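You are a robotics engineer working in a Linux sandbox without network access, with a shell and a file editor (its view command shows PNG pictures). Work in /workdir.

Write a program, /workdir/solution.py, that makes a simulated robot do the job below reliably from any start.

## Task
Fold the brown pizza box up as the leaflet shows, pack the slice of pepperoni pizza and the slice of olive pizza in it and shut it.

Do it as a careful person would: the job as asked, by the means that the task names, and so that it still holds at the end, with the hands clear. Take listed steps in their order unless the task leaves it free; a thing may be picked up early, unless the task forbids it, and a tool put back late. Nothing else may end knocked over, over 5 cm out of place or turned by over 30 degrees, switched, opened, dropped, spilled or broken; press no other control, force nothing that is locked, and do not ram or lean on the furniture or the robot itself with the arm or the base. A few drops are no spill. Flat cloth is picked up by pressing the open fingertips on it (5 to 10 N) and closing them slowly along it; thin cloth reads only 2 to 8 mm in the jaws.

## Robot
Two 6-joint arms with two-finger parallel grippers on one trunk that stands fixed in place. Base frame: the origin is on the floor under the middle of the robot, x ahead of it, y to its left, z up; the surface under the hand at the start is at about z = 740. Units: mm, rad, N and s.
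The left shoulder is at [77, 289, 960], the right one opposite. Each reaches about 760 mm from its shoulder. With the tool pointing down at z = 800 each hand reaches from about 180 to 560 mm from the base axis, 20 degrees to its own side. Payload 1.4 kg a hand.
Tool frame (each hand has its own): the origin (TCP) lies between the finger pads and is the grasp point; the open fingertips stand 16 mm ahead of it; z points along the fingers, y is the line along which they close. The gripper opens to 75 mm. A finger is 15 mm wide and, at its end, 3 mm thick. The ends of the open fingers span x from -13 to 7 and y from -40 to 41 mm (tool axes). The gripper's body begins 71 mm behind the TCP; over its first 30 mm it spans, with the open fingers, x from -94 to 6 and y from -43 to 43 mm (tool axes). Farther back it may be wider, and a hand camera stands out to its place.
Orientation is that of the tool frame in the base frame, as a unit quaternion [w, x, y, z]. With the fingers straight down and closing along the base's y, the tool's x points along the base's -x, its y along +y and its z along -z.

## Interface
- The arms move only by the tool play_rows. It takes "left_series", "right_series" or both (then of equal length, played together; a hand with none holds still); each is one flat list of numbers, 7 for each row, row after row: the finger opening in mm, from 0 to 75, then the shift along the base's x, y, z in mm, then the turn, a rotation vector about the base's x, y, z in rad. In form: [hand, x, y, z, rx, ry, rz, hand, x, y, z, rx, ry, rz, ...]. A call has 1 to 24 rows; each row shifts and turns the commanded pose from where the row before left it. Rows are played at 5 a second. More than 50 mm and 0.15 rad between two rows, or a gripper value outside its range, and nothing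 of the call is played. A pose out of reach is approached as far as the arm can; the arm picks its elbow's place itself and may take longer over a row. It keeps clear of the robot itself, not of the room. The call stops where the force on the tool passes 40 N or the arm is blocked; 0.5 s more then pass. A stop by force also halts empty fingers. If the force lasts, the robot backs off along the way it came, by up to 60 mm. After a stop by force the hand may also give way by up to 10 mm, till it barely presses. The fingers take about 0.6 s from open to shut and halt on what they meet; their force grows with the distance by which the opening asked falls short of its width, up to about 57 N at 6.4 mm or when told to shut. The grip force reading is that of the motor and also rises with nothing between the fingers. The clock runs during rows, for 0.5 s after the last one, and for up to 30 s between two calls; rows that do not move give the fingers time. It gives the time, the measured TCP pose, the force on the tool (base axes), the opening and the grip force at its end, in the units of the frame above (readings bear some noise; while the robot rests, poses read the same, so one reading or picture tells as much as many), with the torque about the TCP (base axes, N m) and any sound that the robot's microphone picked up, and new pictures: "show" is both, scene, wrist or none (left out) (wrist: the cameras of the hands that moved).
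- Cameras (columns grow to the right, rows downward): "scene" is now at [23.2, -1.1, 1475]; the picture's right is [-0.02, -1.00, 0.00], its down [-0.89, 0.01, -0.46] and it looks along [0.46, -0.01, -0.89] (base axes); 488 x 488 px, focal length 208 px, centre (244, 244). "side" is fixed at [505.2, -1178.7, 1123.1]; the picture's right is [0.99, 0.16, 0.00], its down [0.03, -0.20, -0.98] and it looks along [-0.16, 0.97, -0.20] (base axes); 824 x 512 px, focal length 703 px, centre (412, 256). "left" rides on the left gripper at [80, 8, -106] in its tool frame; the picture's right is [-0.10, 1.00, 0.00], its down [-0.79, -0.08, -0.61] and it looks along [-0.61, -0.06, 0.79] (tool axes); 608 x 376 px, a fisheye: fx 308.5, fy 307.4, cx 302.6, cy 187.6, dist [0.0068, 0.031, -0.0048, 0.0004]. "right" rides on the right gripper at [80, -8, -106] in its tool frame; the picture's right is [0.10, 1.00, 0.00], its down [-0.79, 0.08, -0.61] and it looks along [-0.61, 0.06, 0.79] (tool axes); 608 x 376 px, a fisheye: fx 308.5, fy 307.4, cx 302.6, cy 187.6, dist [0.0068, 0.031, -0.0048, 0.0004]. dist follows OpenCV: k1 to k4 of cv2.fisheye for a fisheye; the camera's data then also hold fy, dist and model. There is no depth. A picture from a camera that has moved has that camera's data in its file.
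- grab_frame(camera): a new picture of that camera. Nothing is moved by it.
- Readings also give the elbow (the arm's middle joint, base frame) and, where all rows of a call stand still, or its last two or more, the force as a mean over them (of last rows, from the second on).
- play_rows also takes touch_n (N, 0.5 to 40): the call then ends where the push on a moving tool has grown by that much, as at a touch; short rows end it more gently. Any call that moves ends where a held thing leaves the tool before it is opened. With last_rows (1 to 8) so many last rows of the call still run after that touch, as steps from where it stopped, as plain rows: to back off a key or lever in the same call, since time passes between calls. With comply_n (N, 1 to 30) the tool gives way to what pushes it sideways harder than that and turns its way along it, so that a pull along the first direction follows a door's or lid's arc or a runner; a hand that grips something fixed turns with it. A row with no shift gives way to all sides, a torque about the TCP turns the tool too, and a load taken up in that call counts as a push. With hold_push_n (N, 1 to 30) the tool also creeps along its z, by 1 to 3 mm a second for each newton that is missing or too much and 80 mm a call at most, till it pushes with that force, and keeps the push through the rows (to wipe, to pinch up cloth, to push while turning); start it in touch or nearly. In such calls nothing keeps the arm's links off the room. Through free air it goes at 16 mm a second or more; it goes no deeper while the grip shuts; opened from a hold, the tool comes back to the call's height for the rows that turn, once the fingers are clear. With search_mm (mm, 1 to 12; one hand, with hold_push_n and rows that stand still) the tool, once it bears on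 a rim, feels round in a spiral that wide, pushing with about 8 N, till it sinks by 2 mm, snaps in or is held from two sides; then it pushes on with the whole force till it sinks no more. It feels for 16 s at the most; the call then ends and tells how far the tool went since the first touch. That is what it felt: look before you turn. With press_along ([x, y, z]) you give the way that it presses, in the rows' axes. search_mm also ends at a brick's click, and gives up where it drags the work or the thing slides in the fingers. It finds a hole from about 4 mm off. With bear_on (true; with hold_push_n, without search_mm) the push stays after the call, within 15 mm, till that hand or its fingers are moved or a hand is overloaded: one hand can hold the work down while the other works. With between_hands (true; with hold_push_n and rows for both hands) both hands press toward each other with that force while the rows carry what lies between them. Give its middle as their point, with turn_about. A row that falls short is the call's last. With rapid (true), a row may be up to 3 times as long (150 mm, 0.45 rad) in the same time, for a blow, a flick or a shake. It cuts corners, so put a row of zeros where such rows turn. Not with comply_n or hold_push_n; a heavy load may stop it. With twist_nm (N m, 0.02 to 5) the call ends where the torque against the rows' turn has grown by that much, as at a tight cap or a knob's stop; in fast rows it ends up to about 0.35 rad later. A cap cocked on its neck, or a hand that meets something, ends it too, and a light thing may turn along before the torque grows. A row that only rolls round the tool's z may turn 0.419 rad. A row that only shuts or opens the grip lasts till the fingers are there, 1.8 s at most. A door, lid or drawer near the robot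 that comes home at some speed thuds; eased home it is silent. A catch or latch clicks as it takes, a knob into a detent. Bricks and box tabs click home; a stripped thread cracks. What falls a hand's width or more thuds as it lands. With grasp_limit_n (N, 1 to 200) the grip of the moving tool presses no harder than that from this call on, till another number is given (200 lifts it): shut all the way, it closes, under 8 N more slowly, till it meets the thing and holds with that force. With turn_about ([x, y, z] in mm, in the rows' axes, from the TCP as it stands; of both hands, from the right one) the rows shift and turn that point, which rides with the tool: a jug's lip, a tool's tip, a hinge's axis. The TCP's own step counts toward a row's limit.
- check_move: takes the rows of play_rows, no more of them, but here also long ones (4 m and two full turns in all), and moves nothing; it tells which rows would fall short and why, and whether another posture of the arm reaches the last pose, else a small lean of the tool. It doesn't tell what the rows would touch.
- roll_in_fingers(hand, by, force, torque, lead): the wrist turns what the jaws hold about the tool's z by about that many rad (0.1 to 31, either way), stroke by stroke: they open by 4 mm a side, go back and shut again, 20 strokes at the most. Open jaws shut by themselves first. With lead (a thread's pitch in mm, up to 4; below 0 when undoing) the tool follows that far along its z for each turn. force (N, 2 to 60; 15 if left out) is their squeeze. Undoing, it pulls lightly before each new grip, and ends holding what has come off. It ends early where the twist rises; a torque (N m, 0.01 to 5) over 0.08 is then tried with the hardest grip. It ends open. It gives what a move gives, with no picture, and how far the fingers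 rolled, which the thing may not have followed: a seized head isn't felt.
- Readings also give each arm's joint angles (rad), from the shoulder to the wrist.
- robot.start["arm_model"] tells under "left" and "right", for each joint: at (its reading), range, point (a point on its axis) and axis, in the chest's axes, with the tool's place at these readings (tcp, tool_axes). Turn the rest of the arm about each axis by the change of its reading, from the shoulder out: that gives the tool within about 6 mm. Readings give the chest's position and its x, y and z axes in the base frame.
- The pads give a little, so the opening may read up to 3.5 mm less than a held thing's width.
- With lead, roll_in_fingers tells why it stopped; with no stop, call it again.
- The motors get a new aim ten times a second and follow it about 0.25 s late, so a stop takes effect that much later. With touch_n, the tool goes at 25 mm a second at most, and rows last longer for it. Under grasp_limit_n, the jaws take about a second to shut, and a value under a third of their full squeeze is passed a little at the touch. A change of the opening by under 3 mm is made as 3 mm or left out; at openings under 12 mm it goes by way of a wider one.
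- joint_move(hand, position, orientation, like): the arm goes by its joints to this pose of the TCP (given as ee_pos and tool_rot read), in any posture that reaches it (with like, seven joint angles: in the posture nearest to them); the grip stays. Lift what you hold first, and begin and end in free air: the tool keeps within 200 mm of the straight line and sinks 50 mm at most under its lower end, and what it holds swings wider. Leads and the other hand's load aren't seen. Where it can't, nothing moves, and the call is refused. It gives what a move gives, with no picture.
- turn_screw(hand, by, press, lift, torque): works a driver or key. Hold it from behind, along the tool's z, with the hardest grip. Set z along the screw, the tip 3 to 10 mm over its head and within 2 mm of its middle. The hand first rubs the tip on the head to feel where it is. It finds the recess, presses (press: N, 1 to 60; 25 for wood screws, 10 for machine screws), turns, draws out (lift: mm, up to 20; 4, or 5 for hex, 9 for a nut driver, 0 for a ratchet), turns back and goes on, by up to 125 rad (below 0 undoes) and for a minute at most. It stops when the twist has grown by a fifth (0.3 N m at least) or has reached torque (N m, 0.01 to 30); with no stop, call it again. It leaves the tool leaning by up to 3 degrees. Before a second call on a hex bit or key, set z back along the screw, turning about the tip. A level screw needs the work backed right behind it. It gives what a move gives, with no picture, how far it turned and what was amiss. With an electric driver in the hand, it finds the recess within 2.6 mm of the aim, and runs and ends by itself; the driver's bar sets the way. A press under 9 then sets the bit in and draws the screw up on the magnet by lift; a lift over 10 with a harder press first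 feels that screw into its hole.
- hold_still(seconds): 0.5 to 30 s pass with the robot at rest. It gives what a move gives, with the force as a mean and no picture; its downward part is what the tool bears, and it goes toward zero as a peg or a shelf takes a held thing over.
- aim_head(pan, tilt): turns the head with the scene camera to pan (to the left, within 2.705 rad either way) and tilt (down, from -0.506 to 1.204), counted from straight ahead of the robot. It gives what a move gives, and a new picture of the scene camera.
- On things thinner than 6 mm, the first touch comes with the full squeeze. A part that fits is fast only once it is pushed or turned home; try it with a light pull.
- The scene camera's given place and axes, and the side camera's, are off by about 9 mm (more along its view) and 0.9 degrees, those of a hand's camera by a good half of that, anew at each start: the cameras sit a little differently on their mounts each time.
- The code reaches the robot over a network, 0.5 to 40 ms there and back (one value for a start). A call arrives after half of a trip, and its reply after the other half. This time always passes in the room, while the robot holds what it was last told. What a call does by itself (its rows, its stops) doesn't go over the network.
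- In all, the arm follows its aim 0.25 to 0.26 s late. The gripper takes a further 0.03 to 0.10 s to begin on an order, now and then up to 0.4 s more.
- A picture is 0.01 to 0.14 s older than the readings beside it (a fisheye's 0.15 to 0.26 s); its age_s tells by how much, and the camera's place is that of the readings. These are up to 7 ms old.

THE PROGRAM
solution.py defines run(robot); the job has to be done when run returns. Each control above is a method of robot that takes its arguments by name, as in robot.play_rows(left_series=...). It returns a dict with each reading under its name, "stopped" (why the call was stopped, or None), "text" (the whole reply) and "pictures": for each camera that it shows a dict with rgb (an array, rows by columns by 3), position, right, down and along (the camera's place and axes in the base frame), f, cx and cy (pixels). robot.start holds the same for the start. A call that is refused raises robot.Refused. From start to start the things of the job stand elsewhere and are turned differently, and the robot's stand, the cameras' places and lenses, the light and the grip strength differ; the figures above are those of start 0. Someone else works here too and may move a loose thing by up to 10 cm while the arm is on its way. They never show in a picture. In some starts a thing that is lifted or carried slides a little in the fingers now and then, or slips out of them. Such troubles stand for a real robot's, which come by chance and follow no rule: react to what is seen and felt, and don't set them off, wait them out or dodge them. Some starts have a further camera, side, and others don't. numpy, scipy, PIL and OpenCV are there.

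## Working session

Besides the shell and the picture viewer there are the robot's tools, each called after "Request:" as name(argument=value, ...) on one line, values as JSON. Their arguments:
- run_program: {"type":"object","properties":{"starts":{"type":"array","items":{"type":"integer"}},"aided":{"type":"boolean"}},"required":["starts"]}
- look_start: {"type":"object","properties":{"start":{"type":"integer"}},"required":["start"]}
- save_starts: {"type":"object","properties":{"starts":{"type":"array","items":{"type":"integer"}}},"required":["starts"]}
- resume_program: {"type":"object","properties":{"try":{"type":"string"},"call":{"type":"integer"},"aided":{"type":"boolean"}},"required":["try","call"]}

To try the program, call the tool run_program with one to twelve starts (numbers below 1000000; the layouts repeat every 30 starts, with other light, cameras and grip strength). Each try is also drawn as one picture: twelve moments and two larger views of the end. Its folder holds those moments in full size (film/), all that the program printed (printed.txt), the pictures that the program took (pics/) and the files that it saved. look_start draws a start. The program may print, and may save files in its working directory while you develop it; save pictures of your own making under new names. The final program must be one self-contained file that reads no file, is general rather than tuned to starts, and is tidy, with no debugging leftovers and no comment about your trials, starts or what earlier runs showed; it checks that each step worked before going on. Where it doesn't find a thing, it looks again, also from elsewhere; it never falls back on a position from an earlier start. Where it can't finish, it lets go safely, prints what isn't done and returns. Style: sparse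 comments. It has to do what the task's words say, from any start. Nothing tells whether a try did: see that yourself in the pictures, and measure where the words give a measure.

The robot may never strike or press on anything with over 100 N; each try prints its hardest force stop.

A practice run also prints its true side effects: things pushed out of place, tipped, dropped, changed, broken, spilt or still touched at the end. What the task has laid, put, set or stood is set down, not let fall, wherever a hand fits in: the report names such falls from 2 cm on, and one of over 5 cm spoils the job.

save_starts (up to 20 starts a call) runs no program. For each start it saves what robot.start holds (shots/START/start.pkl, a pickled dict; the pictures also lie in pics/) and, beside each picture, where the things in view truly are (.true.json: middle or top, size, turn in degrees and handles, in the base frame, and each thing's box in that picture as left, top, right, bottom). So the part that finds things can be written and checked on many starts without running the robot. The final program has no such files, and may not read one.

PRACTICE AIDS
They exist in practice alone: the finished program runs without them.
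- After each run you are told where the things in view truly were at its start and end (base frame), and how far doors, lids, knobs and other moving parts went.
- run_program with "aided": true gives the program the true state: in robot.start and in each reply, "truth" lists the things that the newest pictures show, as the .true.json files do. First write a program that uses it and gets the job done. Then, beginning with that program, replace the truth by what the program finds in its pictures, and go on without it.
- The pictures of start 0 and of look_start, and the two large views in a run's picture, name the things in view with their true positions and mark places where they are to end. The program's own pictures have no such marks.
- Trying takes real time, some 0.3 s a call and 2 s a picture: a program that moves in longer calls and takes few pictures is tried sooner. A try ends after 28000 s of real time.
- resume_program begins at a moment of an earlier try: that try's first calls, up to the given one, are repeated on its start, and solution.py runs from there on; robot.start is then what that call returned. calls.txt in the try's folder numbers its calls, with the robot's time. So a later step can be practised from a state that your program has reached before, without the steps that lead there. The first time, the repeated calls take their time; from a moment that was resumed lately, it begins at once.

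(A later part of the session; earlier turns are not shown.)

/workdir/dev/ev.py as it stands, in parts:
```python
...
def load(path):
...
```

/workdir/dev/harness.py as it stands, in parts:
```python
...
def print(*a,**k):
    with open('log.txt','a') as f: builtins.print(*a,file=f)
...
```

```bash
cd /workdir && cat src/a_geo.py; cat dev/dry.py dev/ev.py dev/sub.py dev/mk.sh dev/sum.sh dev/lg.sh
```

```text
import re
from collections import namedtuple
from contextlib import suppress
from functools import cached_property
from itertools import product

import cv2
import numpy as np
from scipy.ndimage import gaussian_filter
from scipy.optimize import least_squares
from scipy.spatial.transform import Rotation

TABLE = 740.0
CARD = 2.8
TIP = 16.0
EAR_FOLD = 168
JOINTS = [0, 1, 3, 4, 5, 6]
X, Y, Z = np.eye(3)
DOWN = np.diag([-1.0, 1.0, -1.0])
rad, deg, norm = np.radians, np.degrees, np.linalg.norm


class Failed(Exception):
    pass


class OutOfReach(Failed):
    pass


def vec(*values):
    return np.array(values, float)


def unit(v):
    return v / (norm(v, axis=-1, keepdims=True) + 1e-12)


def cross(a, b):
    a, b = np.asarray(a), np.asarray(b)
    return a[..., [1, 2, 0]] * b[..., [2, 0, 1]] - a[..., [2, 0, 1]] * b[..., [1, 2, 0]]


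def dot(a, b):
    return (a * b).sum(-1)


def turn(axis, angle):
    x, y, z = axis
    k = np.array([[0, -z, y], [z, 0, -x], [-y, x, 0.0]])
    return np.eye(3) + np.sin(angle) * k + (1 - np.cos(angle)) * k @ k


def rot_exp(v):
    angle = norm(v)
    return turn(v / angle, angle) if angle > 1e-12 else np.eye(3)


def rot_log(r):
    v = vec(r[2, 1] - r[1, 2], r[0, 2] - r[2, 0], r[1, 0] - r[0, 1]) / 2
    s, c = norm(v), (np.trace(r) - 1) / 2
    if c < -0.99:
        return Rotation.from_matrix(r).as_rotvec()
    return v if s < 1e-9 else v * np.arctan2(s, c) / s


def wrap(angle):
    return (angle + np.pi) % (2 * np.pi) - np.pi


def slope(radial, angle):
    return radial * np.sin(angle)[..., None] + Z * np.cos(angle)[..., None]


class Chain:
    """Nominal kinematics of one arm for stacks of poses; the end frame is at the fingertips."""

    UPPER, FORE, CRANK, WRIST = 264.0, 252.2, 0.2402, vec(-44.1, 0, -182.3)
    # Balls that cover the hand: place in the tool frame, radius, and the finger they ride on.
    HAND = np.array([[x, side * y, z, radius, side * rides] for x, y, z, radius, rides in [
        (0, 1, -6, 7, 1), (-14, 6, -45, 20, 1), (1, 53, -76, 12, 0), (-89, 53, -76, 12, 0),
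        (-44, 38, -85, 26, 0), (-70, 0, -85, 26, 0), (-18, 0, -85, 26, 0), (-44, 0, -130, 30, 0),
        (45, 0, -135, 10, 0), (87, 0, -139, 20, 0), (-44, 0, -182, 36, 0)]
        for side in ((1, -1) if y else (1,))], float)
    RADII = np.r_[HAND[:, 3], 37, 52, 43, 43, 43, 45, 45, 43, 43]

    def __init__(self, start, side):
        model = start["arm_model"][side]
        points = np.array(model["point"]) + start["chest position"]
        self.low, self.high = np.array(model["range"])[JOINTS].T
        self.sign, self.foot = 1 if side == "left" else -1, vec(*points[0, :2], points[1, 2])

    def frames(self, q):
        swing, lift, bend, nod, tilt, roll = np.moveaxis(q, -1, 0)
        radial = np.stack([np.cos(swing), -self.sign * np.sin(swing), 0 * swing], -1)
        across, pitch = cross(Z, radial), lift + bend + nod
        shoulder = self.foot + 20 * radial
        elbow = shoulder + self.UPPER * slope(radial, lift)
        knuckle = elbow + self.FORE * slope(radial, lift + bend - self.CRANK)
        way, out = slope(radial, pitch), slope(radial, pitch - np.pi / 2)
        z = way * np.sin(tilt)[..., None] - self.sign * across * np.cos(tilt)[..., None]
        x = self.sign * cross(z, out) * np.sin(roll)[..., None] - out * np.cos(roll)[..., None]
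        r, wrist, zero = np.stack([x, cross(z, x), z], -1), knuckle + 74 * way, 0 * z
        points = np.stack([self.foot + zero, shoulder, elbow, knuckle, wrist, wrist], -2)
        axes = np.stack([zero - self.sign * Z, across, across, across,
                         self.sign * out, -self.sign * z], -2)
        return wrist - r @ self.WRIST, r, points, axes

    def pose(self, q):
        return self.frames(q)[:2]

    def torques(self, q, push):
        p, _, points, axes = self.frames(q)
        return dot(axes, cross(p[..., None, :] - points, push[..., None, :3]) + push[..., None, 3:])

    def balls(self, q, opening):
        p, r, points, axes = self.frames(q)
        hand = self.HAND[:, :3] + np.multiply.outer(opening, self.HAND[:, 4:] * Y / 2)
        shoulder, elbow, knuckle, wrist = (points[..., i, :] for i in (1, 2, 3, 4))
        fore = 0.944 * (elbow - knuckle) + 0.231 * cross(axes[..., 2, :], elbow - knuckle)
        arm = [wrist + 64 * self.sign * axes[..., 4, :]]
        arm += [knuckle + fore * t for t in np.linspace(0, 1, 5)]
        arm += [elbow + (shoulder - elbow) * t for t in (0, 0.25, 0.5)]
        return np.concatenate([p[..., None, :] + hand @ r.swapaxes(-1, -2), np.stack(arm, -2)], -2)

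    def solve(self, p, r):
        """Joint angles, and the reach (mm) that is left."""
        wrist = p + r @ self.WRIST
        radial, z = unit((wrist - self.foot) * vec(1, 1, 0)), r[..., 2]
        pitch = np.arctan2(dot(z, radial), z[..., 2]) % (2 * np.pi)
        out = slope(radial, pitch - np.pi / 2)
        span = wrist - 74 * slope(radial, pitch) - self.foot - 20 * radial
        length, upper, fore = norm(span, axis=-1), self.UPPER, self.FORE
        bend = np.arccos(np.clip((length ** 2 - upper ** 2 - fore ** 2) / (2 * upper * fore), -1, 0.97))
        lift = (np.arctan2(dot(span, radial), span[..., 2])
                - np.arctan2(fore * np.sin(bend), upper + fore * np.cos(bend)))
        bend = bend + self.CRANK
        q = [-self.sign * np.arctan2(radial[..., 1], radial[..., 0]), lift, bend,
             pitch - lift - bend, np.arccos(np.clip(self.sign * dot(z, cross(radial, Z)), -1, 1)),
             self.sign * np.arctan2(dot(r[..., 0], cross(z, out)), -dot(r[..., 0], out))]
        return np.stack(q, -1), upper + fore - length


class View:
    """One picture with its lens and its camera's pose."""

    def __init__(self, picture, name):
        self.name, self.rgb = name, np.asarray(picture["rgb"])
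        self.p = vec(*picture["position"])
        axes = np.array([picture["right"], picture["down"], picture["along"]], float)
        self.r = Rotation.from_matrix(axes.T).as_matrix()
        self.given = self.p, self.r
        self.focal = vec(picture["f"], picture.get("fy", picture["f"]))
        self.centre = vec(picture["cx"], picture["cy"]) - 0.5
        self.fisheye = picture.get("model") == "fisheye"
        self.dist = np.r_[np.ravel(picture.get("dist", [])), np.zeros(5)]
        self.smooth = cv2.GaussianBlur(self.rgb.astype("f4"), (0, 0), 0.7)
        self.warmth, self.light = self.smooth[..., 0] - self.smooth[..., 2], self.smooth.mean(2)
        self.free = np.ones(self.rgb.shape[:2], "u1")

    @cached_property
    def tint(self):
        """Above 0 for card and wood, below 0 for other things, 0 where it is too dark to tell."""
        red, blue = self.smooth[..., 0], self.smooth[..., 2]
        warm = self.warmth / (red + blue + 10)
        plain = min(np.percentile(warm[red >= min(60, red.max())], 12), 0.12)
        tint = (warm - plain - np.interp(red, [235, 255], [0.15, 0.08])) / 0.06
        return np.where((red > 60) | (tint > 0.9), tint, 0) * self.free

    @cached_property
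    def green(self):
        return np.log(self.smooth[..., 1] + 10)

    @cached_property
    def brown(self):
        return np.clip(self.tint, -1, 1)

    @cached_property
    def solid(self):
        """Like brown, but 0 along the borders of the card."""
        return np.minimum(self.brown, np.maximum(cv2.erode(self.brown, np.ones((7, 7), "u1")), 0))

    def bend(self, angle):
        return angle * np.polyval([*self.dist[3::-1], 1], angle * angle)

    def pixel(self, points):
        c = (points - self.p) @ self.r
        if self.fisheye:
            radius = np.hypot(c[..., 0], c[..., 1]) + 1e-9
            flat = c[..., :2] * (self.bend(np.arctan2(radius, c[..., 2])) / radius)[..., None]
        else:
            flat = c[..., :2] / np.maximum(c[..., 2:], 1e-3)
        return flat * self.focal + self.centre

    def ray(self, pixels):
        flat = (np.asarray(pixels, float) - self.centre) / self.focal
        radius = norm(flat, axis=-1, keepdims=True) + 1e-9
        angles = np.linspace(0, 1.6, 400)
        angle = np.interp(radius, self.bend(angles), angles) if self.fisheye else np.arctan(radius)
        return np.concatenate([flat / radius * np.sin(angle), np.cos(angle)], -1) @ self.r.T

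    def ground(self, pixels, height):
        ray = self.ray(pixels)
        return self.p + ray * (height - self.p[2]) / np.minimum(ray[..., 2:], -1e-3)

    def inside(self, pixels, border=3):
        rows, cols = self.rgb.shape[:2]
        return ((pixels >= border) & (pixels <= vec(cols, rows) - 1 - border)).all(-1)

    def pick(self, image, points, outside=0.0):
        pixels = self.pixel(points)
        inside = self.inside(pixels, 0)
        index = np.round(pixels * inside[..., None]).astype(int)
        return np.where(inside, image[index[..., 1], index[..., 0]], outside)

    def paint(self, image, points, value):
        points = points[unit(points - self.p) @ self.r[:, 2] > 0.1]
        if len(points):
            cv2.fillConvexPoly(image, cv2.convexHull(np.int32(self.pixel(points) + 0.5)), value)


def mirrored(half):
    return half + [(-x, y) for x, y in half[::-1]]


def cut_panels():
    """name: parent, a point on the crease, the way out from it, outline (flat, anticlockwise)."""
    panels = {
        "base": (None, (0, 0), (0, 0), mirrored([(86.5, -91.5), (86.5, 91.5)])),
        "front": ("base", (0, -91.5), (0, -1), mirrored([(88, -139.7), (88, -91.5)])),
        "top": ("front", (0, -139.7), (0, -1), mirrored([(84, -146.5), (84, -139.7)])),
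        "inner": ("top", (0, -146.5), (0, -1), mirrored(
            [(30, -191), (32, -193.7), (64, -193.7), (65.5, -191), (81.7, -191), (84, -146.5)])),
        "back": ("base", (0, 91.5), (0, 1), mirrored([(86.3, 91.5), (86.3, 139.7)])),
        "lid": ("back", (0, 139.7), (0, 1), mirrored([(82, 139.7), (82, 312.8)])),
        "flap": ("lid", (0, 312.8), (0, 1), mirrored([(78, 312.8), (66, 353.5)])),
    }
    paired = {
        "side": ("base", (86.5, 0), (1, 0),
                 [(86.5, -88.3), (134.7, -88.3), (134.7, 88.3), (86.5, 88.3)]),
        "front ear": ("side", (111, -88.3), (0, -1),
                      [(90, -146.5), (124, -146.5), (133, -129), (133, -88.3), (90, -88.3)]),
        "back ear": ("side", (111, 88.3), (0, 1),
                     [(89.7, 88.3), (132.7, 88.3), (132.7, 124.5), (123.5, 144), (89.7, 144)]),
        "wing": ("lid", (82, 238), (1, 0),
                 [(82, 146.5), (90, 148.3), (100, 154), (107, 162.5), (113, 172), (122, 191),
                  (122, 290.5), (82, 306.4)]),
    }
    for sign in (1, -1):
        for name, (parent, point, out, outline) in paired.items():
            panels[name, sign] = (
                (parent, sign) if parent in paired else parent,
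                (sign * point[0], point[1]), (sign * out[0], out[1]),
                [(sign * x, y) for x, y in outline[::sign]])
    return {name: (parent, vec(*point, 0), vec(*out, 0), np.c_[outline, np.zeros(len(outline))])
            for name, (parent, point, out, outline) in panels.items()}


PANELS = cut_panels()
HINGES = list(PANELS)[1:]


def panel_frames(place, angles):
    """Each panel's frame; with no place, in the box's own frame."""
    frames = {"base": (np.zeros(3), np.eye(3)) if place is None else
              (vec(place[0], place[1], TABLE + CARD / 2), turn(Z, place[2]))}
    for name, angle in zip(HINGES, angles):
        parent, point, out, _ = PANELS[name]
        p, r = frames[parent]
        own = r @ turn(cross(out, Z), angle)
        frames[name] = p + r @ point - own @ point, own
    return frames
"""Kinematic dry run: vision replaced by expectations."""
import sys,os,pickle;sys.path.insert(0,'/workdir');os.makedirs('/tmp/dry',exist_ok=True);os.chdir('/tmp/dry');open('log.txt','w')
import solution as S,numpy as np,traceback,time
W=pickle.load(open('/workdir/dev/worlds2.pkl','rb'))
class Mock:
    class Refused(Exception): pass
    n=rows=0
    def reply(s,cam=None):
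        r={'stopped':None,'text':'','clock':1.0,'pictures':{},'heard':'click'};s.n+=1
        for n,a in s.job.arms.items(): r.update({n+'_joint angles':np.insert(a.q_plan,2,0),n+'_width':max(a.opening,s.w),n+'_force':[0,0,0],n+'_grip_force':0})
        if cam: r['pictures'][cam]=s.start['pictures'][cam]
        return r
    def play_rows(s,**k): s.rows+=max(len(v)//7 for n,v in k.items() if 'series' in n);return s.reply()
    def grab_frame(s,camera): return s.reply(camera)
for k in map(int,sys.argv[1:]):
    w=W[k];m=Mock();m.w=2;m.start=pickle.load(open(f'/workdir/shots/{k}/start.pkl','rb'));j=m.job=S.Job(m);t0=time.time()
    S.Tracker.update=S.Tracker.calibrate=S.Tracker.see_fingertips=S.Job.track=lambda *a,**k:1
    S.Tracker.recognise=lambda t,v,st:([t.expect(h,*a) for h,a in st[0].items()],st[0])[1]
    S.find_box=lambda *a:(w['box'].copy(),1);S.find_board=lambda *a:(w['board'],1);S.find_leaflet=lambda *a:(w['leaflet'],1);S.find_table_edge=lambda *a:w['edges'][0]
    S.find_slice=lambda v,kind,*a:(w['slices'][S.KINDS.index(kind)].copy(),1)
    def rk(kind,rake=j.rake):
        ok=rake(kind);p=w['slices'][S.KINDS.index(kind)];nc.append('rake' if ok else 'norake')
        if ok: p[:2]=w['board'][:2]-30*S.unit(p[:2]-(60,-300))-(S.turn(S.Z,p[2])@(12*S.Y))[:2]
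        return ok
    def ly(arm,way,place,lay=j.lay):
        i=int(np.argmin([S.apart(p,arm.load[1]) for p in w['slices']]));lay(arm,way,place);w['slices'][i]=place
    j.rake,j.lay=rk,ly;w['slices']=list(w['slices'])
    car=j.carry;nc=[];j.carry=lambda *a:(nc.append(i),car(*a))
    def lg(*a): raise
    j.report=lg
    try:
        for i,st in enumerate(j.steps()): m.w=43 if 'pack' in st[0] else 1;j.achieve(*st)
        print(k,'ok',m.n,m.rows,nc,round(time.time()-t0),flush=True)
    except S.Failed as e: print(k,'step',i,e,[f'{x.name}:{x.lineno}' for x in traceback.extract_tb(e.__traceback__)][-5:],flush=True)
"""Offline access to recorded pictures."""
import os;os.environ['OMP_NUM_THREADS']=os.environ['OPENBLAS_NUM_THREADS']='1'
exec(open('/workdir/dev/ld.py').read())
cv2.setNumThreads(1)
def short(n): return n if isinstance(n,str) else ''.join(w[0] for w in n[0].split())+('+' if n[1]>0 else '-')
class Fake:
    class Refused(Exception): pass
    def grab_frame(s,camera): return {'pictures':{camera:s.pic}}
_J={}
def job_of(run):
    if run not in _J:
        f=Fake();f.start=pickle.load(open(sorted(glob.glob(run+'/ck*.pkl') or glob.glob('/workdir/runs/*'+run[run.rindex('_'):]+'/ck*.pkl'))[0],'rb'))[2];_J[run]=Job(f)
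    return _J[run]
def load(path):
    if not path.endswith('pkl'):
        a,b,c=path.split(':');path=f'/workdir/runs/{int(a):03d}_start{b}/v/{int(c):04d}.pkl'
    rec=pickle.load(open(path,'rb'));job=job_of(path[:path.index('/v/')])
    rec['id']=':'.join(str(int(v)) for v in re.findall(r'(\d+)_start(\d+)/v/(\d+)',path)[0])
    job.robot.pic=dict(rec['pic'],rgb=cv2.imread(path[:-4]+'_'+rec['cam']+'.jpg')[...,::-1].copy())
    job.box.adopt(rec['x'].copy(),rec['cov'].copy())
    for k,(q,d,w) in rec['arms'].items(): a=job.arms[k];a.q=a.q_plan=q;a.drift=d;a.width=w
    job.board=rec.get('board')
    if job.board is None:
        run=path[:path.index('/v/')];job.board=pickle.load(open(sorted(glob.glob(run+'/ck*.pkl') or glob.glob('/workdir/runs/*'+run[run.rindex('_'):]+'/ck*.pkl'))[0],'rb'))[4][0]['board']
    job.box.fixed=rec.get('fixed',set())
    return job,job.picture('scene') if rec['cam']=='scene' else job.box_picture(job.arms[rec['cam']]),rec
def draw(view,frames,col=(0,255,0),im=None,k=1):
    im=cv2.resize(view.rgb,None,fx=k,fy=k,interpolation=cv2.INTER_CUBIC) if im is None else im
    for j,(name,(p,r)) in enumerate(frames.items()):
        o=p+PANELS[name][3]@r.T
        for a,b in zip(o,np.roll(o,-1,0)):
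            P=a+(b-a)*np.linspace(0,1,int(norm(b-a)/3)+2)[:,None];h=cast(frames,view.p,unit(P-view.p));h[:,j]=np.inf
            for u in view.pixel(P[h.min(1)>norm(P-view.p,axis=1)-2]):
                if view.inside(u,0): u=((u+.5)*k).astype(int);im[u[1]:u[1]+2,u[0]:u[0]+2]=col
    return im
def label(im,t):
    cv2.putText(im,t,(4,16),0,.55,(0,0,0),3);cv2.putText(im,t,(4,16),0,.55,(255,255,0),1);return im
def paths(pat='06[1-4]*'): return sorted(glob.glob(f'/workdir/runs/{pat}/v/*.pkl'))
def ck(run,i):
    n,first,start,A,D=pickle.load(open(f'/workdir/runs/{run}/ck{i}.pkl','rb'));f=Fake();f.start=start;job=Job(f)
    for o,d in zip((job,job.left,job.right,job.box),D): vars(o).update(d)
    return job
def relook(i,k=1):
    job,v,rec=load(i);job.box.fixed=rec.get('fixed',set());f0=job.box.frames();im=draw(v,f0,(0,128,255),k=k)
    w=job.box.locate(v,rec['hinges'] or (),rec.get('held',False));x=job.box.x
    e=' '.join(f'{short(h)}={a:.0f}{job.box.angle(h)-a:+.0f}' for h,a in rec['live'].items() if abs(job.box.angle(h)-a)>4)
    print(i,f'{w:.2f}',None if rec['place'] is None else np.round((job.box.place-rec['place']-rec['offset'])*vec(1,1,57.3),1),e)
    return label(draw(v,job.box.frames(),im=im,k=k) if w>.3 else im,i)
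def sub(p,*prs):
    p=p if '/' in p else __import__('glob').glob('/workdir/src/*'+p+'.py')[0]
    s=open(p).read()
    for a,b in zip(prs[::2],prs[1::2]):
        assert a in s,a
        s=s.replace(a,b)
    open(p,'w').write(s)

def between(p,a,b,new):
    p=__import__('glob').glob('/workdir/src/*'+p+'.py')[0];s=open(p).read();i=s.index(a);j=s.index(b,i);open(p,'w').write(s[:i]+new+s[j:])
#!/bin/bash
# usage: mk.sh 'STRICT=1;RESCUE=1;LAST=99'
cd /workdir; { echo "import os;os.environ['OPENBLAS_NUM_THREADS']='1'"; for f in src/[a-y]_*.py dev/harness.py; do cat $f; echo; echo; done; echo "STRICT=1;RESCUE=1;LAST=99;$1"; } > solution.py; python3 -c "import solution"
#!/bin/bash
for r in /workdir/runs/$1*; do echo "== $(basename $r) $(grep '^STEP' $r/log.txt | awk '{printf "%s:%s ", $2, $4}')"; grep '^!\|^END\|^FINAL' $r/log.txt | sed 's/<run_path>.//; s/(the readings are.*\[/[/; s/(the readings are.*//; s/; the commanded pose.*//; s/the force on the tool passed its limit/F/; s/stopped in row/row/; s/.achieve:[0-9]*., //' | grep -v "FAILED Failed: row" | cut -c1-${2:-130} | awk -v n=${3:-12} '{a[NR]=$0} END{for(i=1;i<=NR;i++) if(i<=n-2||i>NR-2) print a[i]}'; done
#!/bin/bash
# lg.sh run-glob from to
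awk -v a=$2 -v b=$3 '{n=$1; if($1=="!")n=$2; if($1 ~ /^L[0-9]/)n=substr($1,2); if(n+0>=a && n+0<=b) print}' /workdir/runs/$1/log.txt | sed 's/^ *//; s/\. / /g; s/\.\]/]/g; s/\[ /[/g' | cut -c1-${4:-170}
```

```bash
cd /workdir && dev/sum.sh 067 150 14; dev/lg.sh 067_start0 639 720 190
```

```text
== 067_start0 0:0 1:48 2:246 3:265 4:299 5:333 6:353 7:388 8:481 9:493 10:497 11:548 12:592 13:615 14:639 
! 456 row 24 (right hand): the held thing left the tool
! 459 row 12 (right hand): the held thing left the tool
! 462 row 12 (right hand): the held thing left the tool
! 465 row 20 (right hand): the held thing left the tool
! 466 stopped (right hand): the held thing left the tool
! 491 heard click, click
! 685 row 10 (right hand): the held thing left the tool
! 687 FAILED row 10 (right hand): the held thing lef pack:2198 serve:2219 visit:1140 play:1077
! 757 FAILED a slice isn't in sight pack:2179 find_slices:2176
! 820 FAILED a slice isn't in sight pack:2179 find_slices:2176
! 883 FAILED a slice isn't in sight pack:2179 find_slices:2176
! 946 FAILED a slice isn't in sight pack:2179 find_slices:2176
END 1450 Failed('pack the slices') ['achieve:2352']
FINAL s+=91 fe+=90 be+=89 s-=89 fe-=91 be-=90 front=91 top=90 inner=89 w+=90 w-=92 flap=54 back=16 lid=-2
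== 067_start1 0:0 1:51 2:156 3:172 4:204 5:222 6:240 7:270 
! 330 row 9 (right hand): the held thing left the tool
! 333 row 19 (right hand): the held thing left the tool
! 337 row 7 (right hand): the held thing left the tool
! 340 row 12 (right hand): the held thing left the tool
! 578 row 10 (right hand): the held thing left the tool
END 666 Failed('roll the front wall over') ['achieve:2352']
FINAL s+=78 fe+=90 be+=89 s-=73 fe-=88 be-=84 front=13 top=34 inner=63 back=0 lid=-0 flap=0 w+=0 w-=0
== 067_start16 0:0 1:51 2:165 3:184 4:216 5:263 6:280 7:310 8:401 9:413 10:417 11:469 12:527 13:560 14:587 
! 411 heard click, click
END 799 Failed('pack the slices') ['achieve:2352']
FINAL s+=90 fe+=90 be+=88 s-=88 fe-=90 be-=88 front=90 top=89 inner=90 w+=90 w-=93 flap=64 back=17 lid=1
== 067_start27 0:0 1:49 2:162 3:164 4:198 5:233 6:252 7:287 8:387 9:399 10:403 11:440 12:472 13:495 14:523 15:599 
! 50 MOVED leaflet [673.  179.7   0.3] [666.4 167.7   0.2]
! 368 row 8 (right hand): the held thing left the tool
! 371 row 16 (right hand): the held thing left the tool
! 397 heard click, click
END done 642 1500.1
FINAL s+=90 fe+=90 be+=91 s-=89 fe-=90 be-=89 front=90 top=90 inner=89 w+=90 w-=93 flap=85 back=88 lid=95
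== 067_start3 0:0 1:47 2:186 3:201 4:231 5:261 6:278 7:316 8:412 9:424 10:428 11:632 12:681 13:738 14:787 15:855 
! 131 row 13 (left hand): F at 40 N 
! 133 FAILED row 13 (left hand): the force on the to raise_side:2372 crease:1933 stroke:1969 play:1077
! 395 row 4 (right hand): the held thing left the tool
! 422 heard click, click
END done 907 2197.3
FINAL s-=90 s+=90 fe+=91 be+=90 fe-=90 be-=90 front=90 top=90 inner=89 w+=90 w-=92 flap=86 back=88 lid=95
== 067_start4 0:0 1:52 2:167 3:184 4:221 5:255 6:274 7:350 8:522 9:534 10:538 11:594 12:631 13:654 14:680 15:754 
! 389 FAILED the front wall stayed down roll_front:2058
! 434 FAILED the front wall stayed down roll_front:2058
! 503 row 24 (right hand): the held thing left the tool
! 506 row 20 (right hand): the held thing left the tool
! 532 heard click, click
END done 796 1805.7
FINAL s-=88 s+=90 fe+=90 be+=89 fe-=90 be-=89 front=90 top=90 inner=89 w+=90 w-=94 flap=85 back=88 lid=94
== 067_start5 0:0 1:47 2:207 3:225 4:244 5:262 6:299 7:331 8:414 9:426 10:430 11:481 12:533 13:563 14:588 15:685 
! 395 row 24 (right hand): the held thing left the tool
! 398 row 16 (right hand): the held thing left the tool
! 424 heard click, click
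! 605 FAILED the fingers missed the slice pack:2198 serve:2215
END done 734 1632.4
FINAL s-=90 s+=90 fe+=90 be+=89 fe-=90 be-=89 front=89 top=90 inner=89 w+=90 w-=92 flap=85 back=88 lid=95
== 067_start6 0:0 1:49 2:169 3:187 4:220 5:256 6:275 7:311 8:424 9:436 10:440 11:532 12:590 13:619 14:647 15:783 
! 395 row 4 (right hand): the held thing left the tool
! 398 row 12 (right hand): the held thing left the tool
! 401 row 12 (right hand): the held thing left the tool
! 405 row 7 (right hand): the held thing left the tool
! 408 row 16 (right hand): the held thing left the tool
! 434 heard click, click
! 664 row 7 (right hand): the held thing left the tool
! 666 FAILED row 7 (right hand): the held thing left pack:2198 serve:2218 play:1077
! 728 row 7 (right hand): the held thing left the tool
! 730 FAILED row 7 (right hand): the held thing left pack:2198 serve:2218 play:1077
! 764 right hand out of reach, approached as far as the arm can row 1 (row 1: the arm can't take that pose from this posture; short by 0.0 mm and 0.07
! 766 FAILED an arm fell short pack:2198 serve:2223 lay:2237 play:1077
END done 830 1868.4
FINAL s+=90 fe+=91 be+=89 s-=90 fe-=90 be-=90 front=90 top=89 inner=90 w+=90 w-=92 flap=85 back=88 lid=95
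639 run:2511 l[-155 313 231] lag[-1.2 -0.1 -2.9] w30.4 g0.0 F[1 1 1] |  350 153 741 -8.0 0
640 find_slices:2173 r[77 -394 162] lag[-3.9 0.1 -1.6] w75.1 g0.1 F[2 0 -0] |  350 153 741 -8.0 0
641 find_slices:2173 r[73 -393 161] lag[-0.2 -0.4 -1.3] w75.1 g0.1 F[1 0 0] |  350 153 741 -8.0 0
642 spot_slices:2154 r[73 -393 161] lag[-0.2 -0.4 -1.3] w75.1 g0.1 F[1 1 0] |  350 153 741 -8.0 0
645 serve:2203 r[80 -312 83] lag[0.9 1.2 -0.3] w70.0 g0.0 F[0 1 0] |  350 153 741 -8.0 0
646 spot_slices:2154 r[81 -310 83] lag[0.2 0 -0.4] w70.0 g0.1 F[-0 -0 1] |  350 153 741 -8.0 0
648 serve:2210 r[82 -311 42] lag[2.4 1.6 0.3] w70.0 g0.1 F[0 1 1] |  350 153 741 -8.0 0
649 serve:2210 r[86 -310 42] lag[-0.5 -0.4 0.5] w70.0 g0.0 F[-1 -2 1] |  350 153 741 -8.0 0
650 serve:2212 r[86 -310 15] lag[-0.7 1.2 -0.3] w64.1 g0.1 F[1 -0 1] |  350 153 741 -8.0 0
651 serve:2212 r[85 -309 14] lag[0.2 0.5 1 ] w64.1 g0.1 F[0 0 1] |  350 153 741 -8.0 0
652 serve:2212 r[85 -309 13] lag[0.6 0.7 1.4] w64.1 g0.1 F[-1 -1 1] |  350 153 741 -8.0 0
653 serve:2212 r[85 -309 14] lag[1.4 0.6 0.3] w64.1 g0.1 F[-1 0 0] |  350 153 741 -8.0 0
654 clench:1124 r[84 -308 15] lag[2.1 -1 -0.1] w38.9 g11.2 F[-1 -0 1] |  350 153 741 -8.0 0
655 clench:1124 r[85 -307 15] lag[1.3 -1.3 -0.4] w38.0 g8.6 F[-1 -1 1] |  350 153 741 -8.0 0
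656 serve:2218 r[85 -308 89] lag[-0.3 -0.7 -1.7] w38.0 g8.1 F[1 0 -1] |  350 153 741 -8.0 0
657 serve:2219 r[-20 -30 88] lag[4.7 -0.6 1.2] w38.0 g8.3 F[-2 -2 -1] |  350 153 741 -8.0 0
658 serve:2220 r[-20 -32 87] lag[4.5 1.5 2.1] w38.0 g8.2 F[-2 -3 -1] |  350 153 741 -8.0 0
L659 r ok0.67 e[3.1  1.2 -0.3] 
660 lay:2231 r[-19 -34 61] lag[3 3.4 4 ] w38.0 g8.6 F[-0 -0 0] |  350 153 741 -8.0 0
661 lay:2231 r[-16 -30 62] lag[0.2 0.1 2.4] w38.0 g8.5 F[-2 -1 -1] |  350 153 741 -8.0 0
662 lay:2231 r[-15 -32 63] lag[-0.5 1.6 -0.4] w38.0 g8.7 F[1 1 -2] |  350 153 741 -8.0 0
663 lay:2234 r[-16 -30 8] lag[0.4 -0.5 -2.8] w38.0 g7.6 F[-1 -0 2] |  350 153 741 -8.0 0
664 lay:2234 r[-15 -28 6] lag[-0.8 -2.5 -0.8] w38.0 g8.1 F[-2 -3 2] |  350 153 741 -8.0 0
665 lay:2234 r[-13 -29 6] lag[-2.6 -1.8 -2.1] w38.0 g7.8 F[1 3 0] |  350 153 741 -8.0 0
666 lay:2234 r[-14 -30 7] lag[-2.3 -1.4 -3.3] w38.0 g7.4 F[1 3 -0] |  350 152 741 -8.0 0
667 lay:2237 r[-14 -30 7] lag[-2.3 -1.4 -3.3] w49.9 g0.0 F[1 2 -0] |  347 147 741 -9.0 0
668 serve:2225 r[-16 -36 88] lag[0.3 5.7 -0.9] w49.9 g0.0 F[-0 1 -1] |  347 146 741 -9.0 0
L669 r ok0.59 e[0.1 3.7 0.3] 
670 spot_slices:2154 r[-10 -31 90] lag[0.2 5.6 -1.4] w49.9 g0.0 F[-0 -0 -1] |  347 146 741 -9.0 0
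673 serve:2203 r[25 -395 67] lag[7.4 1.7 3.7] w69.8 g0.0 F[-0 2 -1] |  347 146 741 -9.0 0
674 spot_slices:2154 r[28 -394 68] lag[3.7 0.6 2.7] w69.8 g0.1 F[1 1 -1] |  347 146 741 -9.0 0
676 serve:2210 r[74 -427 44] lag[0.7 1.6 0.7] w69.8 g0.0 F[-1 0 0] |  347 146 741 -9.0 0
677 serve:2212 r[72 -428 19] lag[3 2.3 -1.4] w63.7 g0.1 F[-1 1 3] |  347 146 741 -9.0 0
678 serve:2212 r[77 -426 18] lag[-1.9 -0.8 -1.2] w63.7 g0.0 F[-3 -1 7] |  347 146 741 -9.0 0
679 serve:2212 r[78 -426 19] lag[-2.2 0.8 -1.2] w63.7 g0.1 F[-2 -1 7] |  347 146 741 -9.0 0
680 serve:2212 r[78 -426 18] lag[-1.8 1.3 -0.7] w63.7 g0.1 F[-2 -1 6] |  347 146 741 -9.0 0
681 clench:1124 r[79 -425 19] lag[-3.5 0.2 -1 ] w54.7 g3.2 F[-1 -1 4] |  347 146 741 -9.0 0
682 clench:1124 r[79 -425 19] lag[-3.5 0.2 -1 ] w54.7 g2.7 F[-1 -0 3] |  347 146 741 -9.0 0
683 serve:2218 r[69 -429 87] lag[5.5 3.2 2.9] w51.3 g5.4 F[-0 1 -1] |  347 146 741 -9.0 0
684 serve:2219 r[103 -163 80] lag[-64.2 183.5 11.8] w49.7 g4.8 F[-2 -2 -1] |  347 146 741 -9.0 0
! 685 stopped in row 10 (right hand): the held thing left the tool; the commanded pose is now the measured one
685 serve:2219 r[75 -60 79] lag[-35.5 80.5 12.5] w41.9 g0.0 F[-1 -2 -0] |  347 146 741 -9.0 0
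! 687 FAILED stopped in row 10 (right hand): the held thing lef pack:2198 serve:2219 visit:1140 play:1077
688 let_go:2331 r[69 -423 86] lag[4.6 -1.6 3.2] w0.0 g0.0 F[1 1 -0] |  347 146 741 -9.0 0
689 lay:2231 r[67 -427 61] lag[7.2 1.9 6.5] w0.0 g0.1 F[0 -1 0] |  347 146 741 -9.0 0
690 lay:2231 r[75 -426 67] lag[0.2 0.5 0.2] w0.0 g0.0 F[0 0 -2] |  347 146 741 -9.0 0
691 lay:2234 r[75 -426 17] lag[-0.6 0.5 -0 ] w0.0 g0.1 F[-0 0 0] |  347 146 741 -9.0 0
692 lay:2237 r[76 -425 17] lag[-1.5 0 0.1] w12.1 g0.1 F[0 0 1] |  347 146 741 -9.0 0
693 let_go:2336 r[76 -426 91] lag[-1 0.6 -0.4] w12.1 g0.1 F[0 -0 -1] |  347 146 741 -9.0 0
694 park:1146 r[-24 -648 228] lag[2 -1.1 1.3] w12.1 g0.0 F[-1 -1 -0] |  347 146 741 -9.0 0
695 inspect:1786 l[-8 14 129] lag[-1.4 2 1.1] w74.9 g0.0 F[-1 -0 1] |  347 146 741 -9.0 0
696 inspect:1786 l[-7 14 129] lag[-2.6 2.6 1.2] w74.9 g0.0 F[0 0 1] |  347 146 741 -9.0 0
L697 l ok0.44 e[0.2 3.5 0.3] 
698 park:1146 l[-156 319 231] lag[0.4 -3.4 -2.6] w74.9 g0.0 F[-0 0 -1] |  347 146 741 -9.0 0
699 find_slices:2173 r[62 -386 162] lag[-2.4 -4.9 -0.9] w74.7 g0.1 F[-1 1 -1] |  347 146 741 -9.0 0
700 find_slices:2173 r[62 -385 160] lag[-2 -5.4 0.3] w74.7 g0.1 F[-1 -1 -0] |  347 146 741 -9.0 0
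701 spot_slices:2154 r[62 -385 160] lag[-2 -5.4 0.3] w74.7 g0.1 F[-1 -1 0] |  347 146 741 -9.0 0
703 park:1146 r[-27 -647 228] lag[5 -2.1 1.2] w74.7 g0.1 F[0 -0 -0] |  347 146 741 -9.0 0
704 find_slices:2173 l[-11 28 160] lag[-4.9 0.1 0.4] w74.9 g0.1 F[1 -1 1] |  347 146 741 -9.0 0
705 find_slices:2173 l[-11 27 160] lag[-5.2 0.8 0.4] w74.9 g0.0 F[-0 0 1] |  347 146 741 -9.0 0
706 spot_slices:2154 l[-11 27 160] lag[-5.2 0.8 0.4] w74.9 g0.1 F[0 0 1] |  347 146 741 -9.0 0
708 park:1146 l[-156 317 231] lag[0.5 -1.8 -2.3] w74.9 g0.0 F[-0 -0 -1] |  347 146 741 -9.0 0
709 find_slices:2173 r[17 -440 160] lag[-0.1 -3 0.4] w74.7 g0.1 F[-0 -0 1] |  347 146 741 -9.0 0
710 find_slices:2173 r[17 -439 160] lag[-0.5 -4.1 0.6] w74.7 g0.1 F[-0 -0 0] |  347 146 741 -9.0 0
711 spot_slices:2154 r[17 -439 160] lag[-0.5 -4.1 0.6] w74.7 g0.0 F[-0 -0 1] |  347 146 741 -9.0 0
713 find_slices:2173 r[85 -325 158] lag[6.7 -0.2 2.1] w74.7 g0.0 F[-2 -1 -1] |  347 146 741 -9.0 0
714 find_slices:2173 r[84 -325 159] lag[8 -0 1.1] w74.7 g0.1 F[-2 -1 -1] |  347 146 741 -9.0 0
715 spot_slices:2154 r[84 -325 159] lag[8 -0 1.1] w74.7 g0.0 F[-2 -1 -1] |  347 146 741 -9.0 0
717 find_slices:2173 r[36 -259 160] lag[0.7 -5.5 -0.4] w74.7 g0.1 F[0 1 0] |  347 146 741 -9.0 0
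718 find_slices:2173 r[35 -259 159] lag[1.9 -5.8 0 ] w74.7 g0.1 F[2 1 0] |  347 146 741 -9.0 0
719 spot_slices:2154 r[34 -259 159] lag[2 -5.8 0 ] w74.7 g0.1 F[2 1 0] |  347 146 741 -9.0 0
```

```bash
cd /workdir && ls runs/067_start0 runs/067_start0/film; dev/lg.sh 067_start6 647 783 170 | grep -v "park\|find_slices\|inspect"; grep -n " S[0-9]" runs/067_start6/log.txt | cut -c1-120
```

```text
runs/067_start0:
calls.txt
ck1.key
ck1.pkl
ck10.key
ck10.pkl
ck11.key
ck11.pkl
ck12.key
ck12.pkl
ck13.key
ck13.pkl
ck14.key
ck14.pkl
ck2.key
ck2.pkl
ck3.key
ck3.pkl
ck4.key
ck4.pkl
ck5.key
ck5.pkl
ck6.key
ck6.pkl
ck7.key
ck7.pkl
ck8.key
ck8.pkl
ck9.key
ck9.pkl
film
film.png
log.txt
pics
printed.txt
solution.py
v

runs/067_start0/film:
00_0s.png
01_89s.png
02_244s.png
03_509s.png
04_962s.png
05_1226s.png
06_1427s.png
07_1733s.png
08_2263s.png
09_2790s.png
10_3259s.png
11_3462s.png
647 run:2511 l[-196 289 231] lag[0.3 -0.8 -1.4] w29.7 g0.1 F[1 1 1] |  432 174 741 -1.0 0
650 spot_slices:2154 r[-13 -289 157] lag[-0 0.6 1.4] w74.8 g0.1 F[2 1 0] |  432 174 741 -1.0 0
653 serve:2203 r[-33 -252 64] lag[6.7 2.2 6.1] w69.9 g0.1 F[-0 1 -1] |  432 174 741 -1.0 0
654 spot_slices:2154 r[-28 -250 67] lag[1.8 -0.4 2.9] w69.9 g0.1 F[1 1 -0] |  432 174 741 -1.0 0
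656 serve:2210 r[21 -251 45] lag[0.5 1.8 -0.8] w69.9 g0.1 F[-2 -1 0] |  432 174 741 -1.0 0
657 serve:2210 r[23 -249 44] lag[-1.5 0 0.4] w69.9 g0.0 F[-2 -1 1] |  432 174 741 -1.0 0
658 serve:2212 r[22 -250 18] lag[-0.7 0.7 -1.6] w64.0 g0.2 F[-0 1 2] |  432 174 741 -1.0 0
659 serve:2212 r[21 -250 17] lag[0.1 0.9 -1 ] w64.0 g0.1 F[-1 -0 4] |  432 174 741 -1.0 0
660 serve:2212 r[23 -249 17] lag[-1.9 -0.3 -1.2] w64.0 g0.6 F[-3 -2 3] |  432 174 741 -1.0 0
661 serve:2212 r[23 -248 17] lag[-1.6 -0.8 -1.2] w64.0 g0.6 F[-1 -1 4] |  432 174 741 -1.0 0
662 clench:1124 r[24 -249 17] lag[-2.4 0.3 -0.9] w35.4 g2.8 F[-1 -1 3] |  432 174 741 -1.0 0
663 clench:1124 r[24 -249 17] lag[-2.4 0.3 -0.9] w35.4 g3.1 F[-1 -0 3] |  432 174 741 -1.0 0
! 664 stopped in row 7 (right hand): the held thing left the tool; the commanded pose is now the measured one
664 serve:2218 r[22 -248 77] lag[-0.5 -1 11.7] w15.7 g0.0 F[-0 1 -1] |  432 174 741 -1.0 0
! 666 FAILED stopped in row 7 (right hand): the held thing left pack:2198 serve:2218 play:1077
L670 l ok0.59 e[0.7 1.2 0.3] 
674 spot_slices:2154 r[-1 -326 155] lag[3.1 -4.2 7 ] w75.1 g0.0 F[-2 -1 -0] |  432 174 741 -1.0 0
677 serve:2203 r[-38 -249 64] lag[5.6 3.2 5.4] w69.9 g0.1 F[0 1 -1] |  432 174 741 -1.0 0
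678 spot_slices:2154 r[-34 -246 67] lag[1 0.1 2.5] w69.9 g0.1 F[2 1 -0] |  432 174 741 -1.0 0
680 serve:2210 r[12 -249 38] lag[5.1 1.8 6.9] w69.9 g0.1 F[-1 -2 0] |  432 174 741 -1.0 0
681 serve:2210 r[17 -247 42] lag[-0.6 -0.5 1 ] w69.9 g0.1 F[-1 -0 -1] |  432 174 741 -1.0 0
682 serve:2212 r[17 -246 20] lag[0.8 -0.5 -2.4] w64.0 g0.1 F[-2 -1 4] |  432 174 741 -1.0 0
683 serve:2212 r[20 -245 20] lag[-2.7 -2.2 -3 ] w64.0 g0.1 F[-1 0 4] |  432 174 741 -1.0 0
684 serve:2212 r[21 -244 20] lag[-2.9 -2 -2.7] w64.0 g0.0 F[0 1 4] |  432 174 741 -1.0 0
685 serve:2212 r[21 -244 20] lag[-2.9 -1.8 -2.7] w64.0 g0.0 F[-1 1 4] |  432 174 741 -1.0 0
686 clench:1124 r[21 -251 17] lag[-2.7 4.8 0.1] w30.0 g16.5 F[-1 -0 4] |  432 174 741 -1.0 0
687 clench:1124 r[21 -251 17] lag[-2.7 4.8 0.1] w30.2 g6.6 F[0 1 4] |  432 174 741 -1.0 0
688 serve:2218 r[20 -251 88] lag[-2.3 4.3 1.7] w30.2 g6.4 F[1 -0 -1] |  432 174 741 -1.0 0
689 serve:2219 r[-10 31 81] lag[3.1 1.9 12.5] w30.2 g7.4 F[-2 -2 -1] |  432 174 741 -1.0 0
690 serve:2220 r[-10 31 80] lag[4 1.2 12.7] w30.2 g7.2 F[-1 -2 -0] |  432 174 741 -1.0 0
L691 r ok0.70 e[0.3  0.6 -0.1] 
692 lay:2231 r[-16 27 47] lag[6.6 7.3 19.9] w30.2 g6.6 F[-1 -0 0] |  432 174 741 -1.0 0
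693 lay:2231 r[-10 34 60] lag[-0.7 -0.8 3.9] w30.2 g6.8 F[0 -1 -1] |  432 174 741 -1.0 0
694 lay:2231 r[-9 35 69] lag[-1.4 -1.7 -5.3] w30.2 g6.6 F[2 3 -1] |  432 174 741 -1.0 0
695 lay:2231 r[-11 34 66] lag[1 0 1] w30.2 g6.4 F[-0 1 0] |  432 174 741 -1.0 0
696 lay:2234 r[-10 34 10] lag[0.7 -0.5 -2.2] w30.2 g7.1 F[0 -1 2] |  432 174 741 -1.0 0
697 lay:2234 r[-10 35 9] lag[0.4 -0.9 -1.5] w30.2 g6.5 F[-1 -2 1] |  432 174 741 -1.0 0
698 lay:2234 r[-10 35 10] lag[0.3 -1.1 -1.7] w30.2 g6.4 F[-1 -0 1] |  432 174 741 -1.0 0
699 lay:2234 r[-10 35 10] lag[0.3 -1.1 -1.7] w30.2 g7.0 F[-0 -0 2] |  432 174 741 -1.0 0
700 lay:2237 r[-9 36 10] lag[-0.3 -2.2 -2.2] w42.4 g0.0 F[-2 -2 3] |  433 174 741 -1.0 0
701 serve:2225 r[-11 32 89] lag[0.8 2.2 1.5] w42.4 g0.0 F[0 0 -1] |  433 174 741 -1.0 0
L702 r ok0.69 e[-0.2  0.7 -0.6] 
703 spot_slices:2154 r[-12 32 88] lag[1 2.6 1.7] w42.4 g0.1 F[0 -0 -1] |  433 174 741 -1.0 0
707 spot_slices:2154 r[-15 -305 164] lag[1.9 5 -3.4] w75.1 g0.0 F[1 0 0] |  433 174 741 -1.0 0
712 spot_slices:2154 l[-15 25 163] lag[-0.5 3.2 -1.8] w75.1 g0.1 F[-2 1 -0] |  433 174 741 -1.0 0
716 serve:2203 r[11 -357 75] lag[3.9 0.3 1.8] w69.9 g0.1 F[-0 -0 1] |  433 174 741 -1.0 0
717 spot_slices:2154 r[16 -355 77] lag[-1.4 -1.2 0 ] w69.9 g0.1 F[0 -0 1] |  433 174 741 -1.0 0
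719 serve:2210 r[45 -355 40] lag[2.9 1.1 3.2] w69.9 g0.0 F[-2 -1 -0] |  433 174 741 -1.0 0
720 serve:2210 r[50 -353 43] lag[-2.7 -1.2 -1.2] w69.9 g0.0 F[0 0 -1] |  433 174 741 -1.0 0
721 serve:2210 r[48 -354 42] lag[0.6 -0.2 -0 ] w69.9 g0.1 F[2 -1 -1] |  433 174 741 -1.0 0
722 serve:2212 r[50 -353 17] lag[-1.8 -1.2 -1.2] w64.0 g0.1 F[-0 1 -0] |  433 174 741 -1.0 0
723 serve:2212 r[50 -353 16] lag[-1.4 -1.1 -0.5] w64.0 g0.0 F[-0 1 5] |  433 174 741 -1.0 0
724 serve:2212 r[50 -353 16] lag[-1.4 -1.1 -0.5] w64.0 g0.0 F[0 1 6] |  433 174 741 -1.0 0
725 serve:2212 r[50 -353 16] lag[-1.1 -0.5 -0.4] w64.0 g0.0 F[-0 1 5] |  433 174 741 -1.0 0
726 clench:1124 r[49 -354 16] lag[-0.5 0.8 0 ] w51.6 g2.1 F[0 0 4] |  433 174 741 -1.0 0
727 clench:1124 r[49 -354 16] lag[-0.5 0.8 0 ] w51.6 g2.7 F[0 0 3] |  433 174 741 -1.0 0
! 728 stopped in row 7 (right hand): the held thing left the tool; the commanded pose is now the measured one
728 serve:2218 r[45 -356 84] lag[3.2 1.9 4.3] w19.4 g0.1 F[-0 1 1] |  433 174 741 -1.0 0
! 730 FAILED stopped in row 7 (right hand): the held thing left pack:2198 serve:2218 play:1077
L734 l ok0.60 e[0.9 0.2 0.1] 
738 spot_slices:2154 r[0 -326 161] lag[0.8 -2.2 0.5] w74.5 g0.2 F[-2 -1 -0] |  433 174 741 -1.0 0
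741 serve:2203 r[2 -360 70] lag[9.1 3.8 4.6] w69.7 g0.1 F[1 1 -0] |  433 174 741 -1.0 0
742 spot_slices:2154 r[6 -358 72] lag[4.7 1.8 3 ] w69.7 g0.1 F[1 1 -0] |  433 174 741 -1.0 0
744 serve:2210 r[44 -359 44] lag[3.3 2.1 1 ] w69.7 g0.0 F[-1 0 -0] |  433 174 741 -1.0 0
745 serve:2210 r[51 -356 48] lag[-4 -1.4 -3.1] w69.7 g0.0 F[-1 -1 0] |  433 174 741 -1.0 0
746 serve:2210 r[41 -359 40] lag[7.6 2.7 5.2] w69.7 g0.1 F[-0 0 1] |  433 174 741 -1.0 0
747 serve:2210 r[46 -359 44] lag[0.7 1.5 1 ] w69.7 g0.0 F[-2 -0 0] |  433 174 741 -1.0 0
748 serve:2212 r[47 -358 18] lag[0 1.2 -1.5] w63.7 g0.0 F[-1 0 1] |  433 174 741 -1.0 0
749 serve:2212 r[47 -358 18] lag[-0.3 0.6 -1.7] w63.7 g0.5 F[-0 -0 1] |  433 174 741 -1.0 0
750 serve:2212 r[47 -358 18] lag[-0.2 1 -1 ] w63.7 g0.7 F[-2 -1 5] |  433 174 741 -1.0 0
751 serve:2212 r[48 -358 18] lag[-0.9 1.2 -1 ] w63.7 g0.1 F[-3 -0 10] |  433 174 741 -1.0 0
752 clench:1124 r[50 -360 17] lag[-2.5 3 -0.4] w48.3 g5.1 F[-1 -1 5] |  433 174 741 -1.0 0
753 clench:1124 r[50 -360 17] lag[-2.5 3 -0.4] w48.3 g5.1 F[-1 -1 4] |  433 174 741 -1.0 0
754 serve:2218 r[49 -358 90] lag[-1.5 0.9 -0.4] w48.3 g4.8 F[1 0 -2] |  433 174 741 -1.0 0
755 serve:2219 r[13 -28 81] lag[4.5 1.4 11.2] w48.3 g4.4 F[-1 -2 -1] |  433 174 741 -1.0 0
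756 serve:2220 r[11 -29 81] lag[6.1 2.7 11.4] w48.3 g5.7 F[-3 -3 -1] |  433 174 741 -1.0 0
L757 r ok0.71 e[0.2 -1.2 -0.2] 
758 lay:2231 r[9 -29 54] lag[5.9 3.6 12.1] w48.3 g5.3 F[-1 0 1] |  433 174 741 -1.0 0
759 lay:2231 r[12 -25 63] lag[-0.8 0.5 -0.2] w48.3 g5.2 F[0 1 -2] |  433 174 741 -1.0 0
760 lay:2234 r[12 -24 9] lag[2.7 -0.9 -1.3] w48.3 g4.5 F[-1 -1 2] |  433 174 741 -1.0 0
761 lay:2234 r[14 -23 9] lag[1.1 -2 -1.1] w48.3 g4.5 F[-0 -0 2] |  433 174 741 -1.0 0
762 lay:2234 r[14 -22 9] lag[1.1 -2.3 -1.6] w48.3 g4.7 F[-1 1 4] |  433 174 741 -1.0 0
763 lay:2234 r[14 -22 9] lag[1.2 -2.1 -1.1] w48.3 g5.3 F[-2 -0 4] |  433 174 741 -1.0 0
! 764 right hand out of reach, approached as far as the arm can row 1 (row 1: the arm can't take that pose from this posture; short by 0.0 mm and 0.07 rad)
764 lay:2237 r[14 -20 11] lag[1.1 -4.4 -3.2] w60.2 g0.1 F[-0 1 1] |  433 173 741 -1.0 0
! 766 FAILED an arm fell short pack:2198 serve:2223 lay:2237 play:1077
767 let_go:2336 r[6 -30 84] lag[-4.1 -0.1 -3.2] w75.1 g0.0 F[-1 0 -0] |  434 168 741 0.0 0
L772 l ok0.60 e[0.4 0.7 0 ] 
776 spot_slices:2154 r[1 -320 159] lag[-2.3 -2.8 2.2] w75.1 g0.1 F[-2 -1 -0] |  434 168 741 0.0 0
781 spot_slices:2154 l[-16 24 163] lag[0.5 4.6 -2.3] w75.1 g0.1 F[-2 1 -0] |  434 168 741 0.0 0
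783 run:2511 l[-16 24 163] lag[0.5 4.6 -2.3] w75.1 g0.0 F[-2 1 -1] |  434 168 741 0.0 0
660:  S651 pepperoni [ 439.8 -181.8  -95.2] 0.89 [ 3.4 -3.4 -0.3]
661:  S651 pepperoni [ 440.  -182.   -96.6] 0.89 [ 3.6 -3.6 -1.7]
662:  S651 olive [425.5 -73.1  86.4] 0.85 [ 0.4 -0.7 -0.7]
663:  S651 olive [425.5 -73.1  86.4] 0.85 [ 0.4 -0.7 -0.7]
667:  S655 olive [438.9 -72.3  86.7] 0.68 [13.8  0.1 -0.4]
668:  S655 olive [439.1 -72.3  86.8] 0.68 [14.   0.1 -0.4]
688:  S675 olive [420.9 -69.4  85.1] 0.83 [-1.3  1.1 -2.1]
689:  S675 olive [421.  -69.6  86.1] 0.83 [-1.1  0.9 -1.1]
693:  S679 olive [435.7 -71.3  86.5] 0.69 [13.6 -0.9 -0.6]
694:  S679 olive [435.7 -71.4  86.6] 0.69 [13.6 -0.9 -0.6]
719:  S704 pepperoni [408.4 216.9  14.8] 0.45 [-29.  395.3 109.6]
720:  S704 pepperoni [408.6 216.7  16.3] 0.44 [-28.8 395.1 111.1]
721:  S704 olive [ 418.9  208.7 -105.5] 0.38 [ 24.4   6.2 134.4]
722:  S704 olive [ 418.8  208.9 -105.2] 0.38 [ 24.3   6.4 134.7]
726:  S708 olive [ 439.3 -178.5  -95.4] 0.61 [  44.8 -381.   144.5]
727:  S708 olive [ 439.5 -178.2  -93.8] 0.61 [  45.  -380.7  146. ]
732:  S713 olive [395.7 200.3 120. ] 0.83 [ 1.1 -2.2 -0.1]
733:  S713 olive [395.5 200.4 119.6] 0.83 [ 1.  -2.1 -0.5]
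738:  S718 pepperoni [ 446.8 -179.4  -95. ] 0.90 [ 9.4 -1.  -0.1]
739:  S718 pepperoni [ 446.9 -179.2  -94.7] 0.90 [ 9.5 -0.8  0.2]
760:  S739 pepperoni [ 443.5 -182.7  -95.7] 0.91 [ 1.1 -1.3 -0.9]
761:  S739 pepperoni [ 443.5 -182.7  -95.9] 0.91 [ 1.1 -1.3 -1. ]
765:  S743 pepperoni [ 451.  -182.4  -94.7] 0.89 [ 8.6 -1.   0.1]
766:  S743 pepperoni [ 451.  -182.4  -94.8] 0.89 [ 8.6 -1.   0.1]
800:  S777 pepperoni [ 220.9 -114.7  136.9] 0.38 [-190.7 -249.2 -161.3]
801:  S777 pepperoni [ 216.6 -111.3  157.9] 0.40 [-195.1 -245.8 -140.3]
806:  S782 pepperoni [414.5 130.5 -62.6] 0.89 [ 2.8 -4.  -0.7]
807:  S782 pepperoni [414.6 130.6 -62.4] 0.89 [ 2.9 -4.  -0.6]
```

```bash
cd /workdir && rm -f dev/o.png && python3 - <<'E'
import cv2,numpy as np,pickle,glob
ims=[cv2.imread(f'runs/067_start0/v/{n}') for n in ('0697_left.jpg','0707_left.jpg')]
cv2.imwrite('dev/o.png',np.hstack(ims))
r=pickle.load(open('runs/067_start0/v/0707.pkl','rb'))
for k,t in r['T'].items(): print(k,{a:b for a,b in t.items() if a in('centre','yaw','tilt','size')})
E
```

```text
brown pizza box {'centre': [347.0, 146.0, 741.0], 'size': [173.0, 183.0, 3.0], 'yaw': -9.0, 'tilt': 0}
slice of pepperoni pizza {'centre': [444.0, 22.0, 757.0], 'size': [65.0, 99.0, 18.0], 'yaw': 67.0, 'tilt': 90}
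slice of olive pizza {'centre': [344.0, 115.0, 752.0], 'size': [65.0, 99.0, 18.0], 'yaw': 53.0, 'tilt': 0}
```

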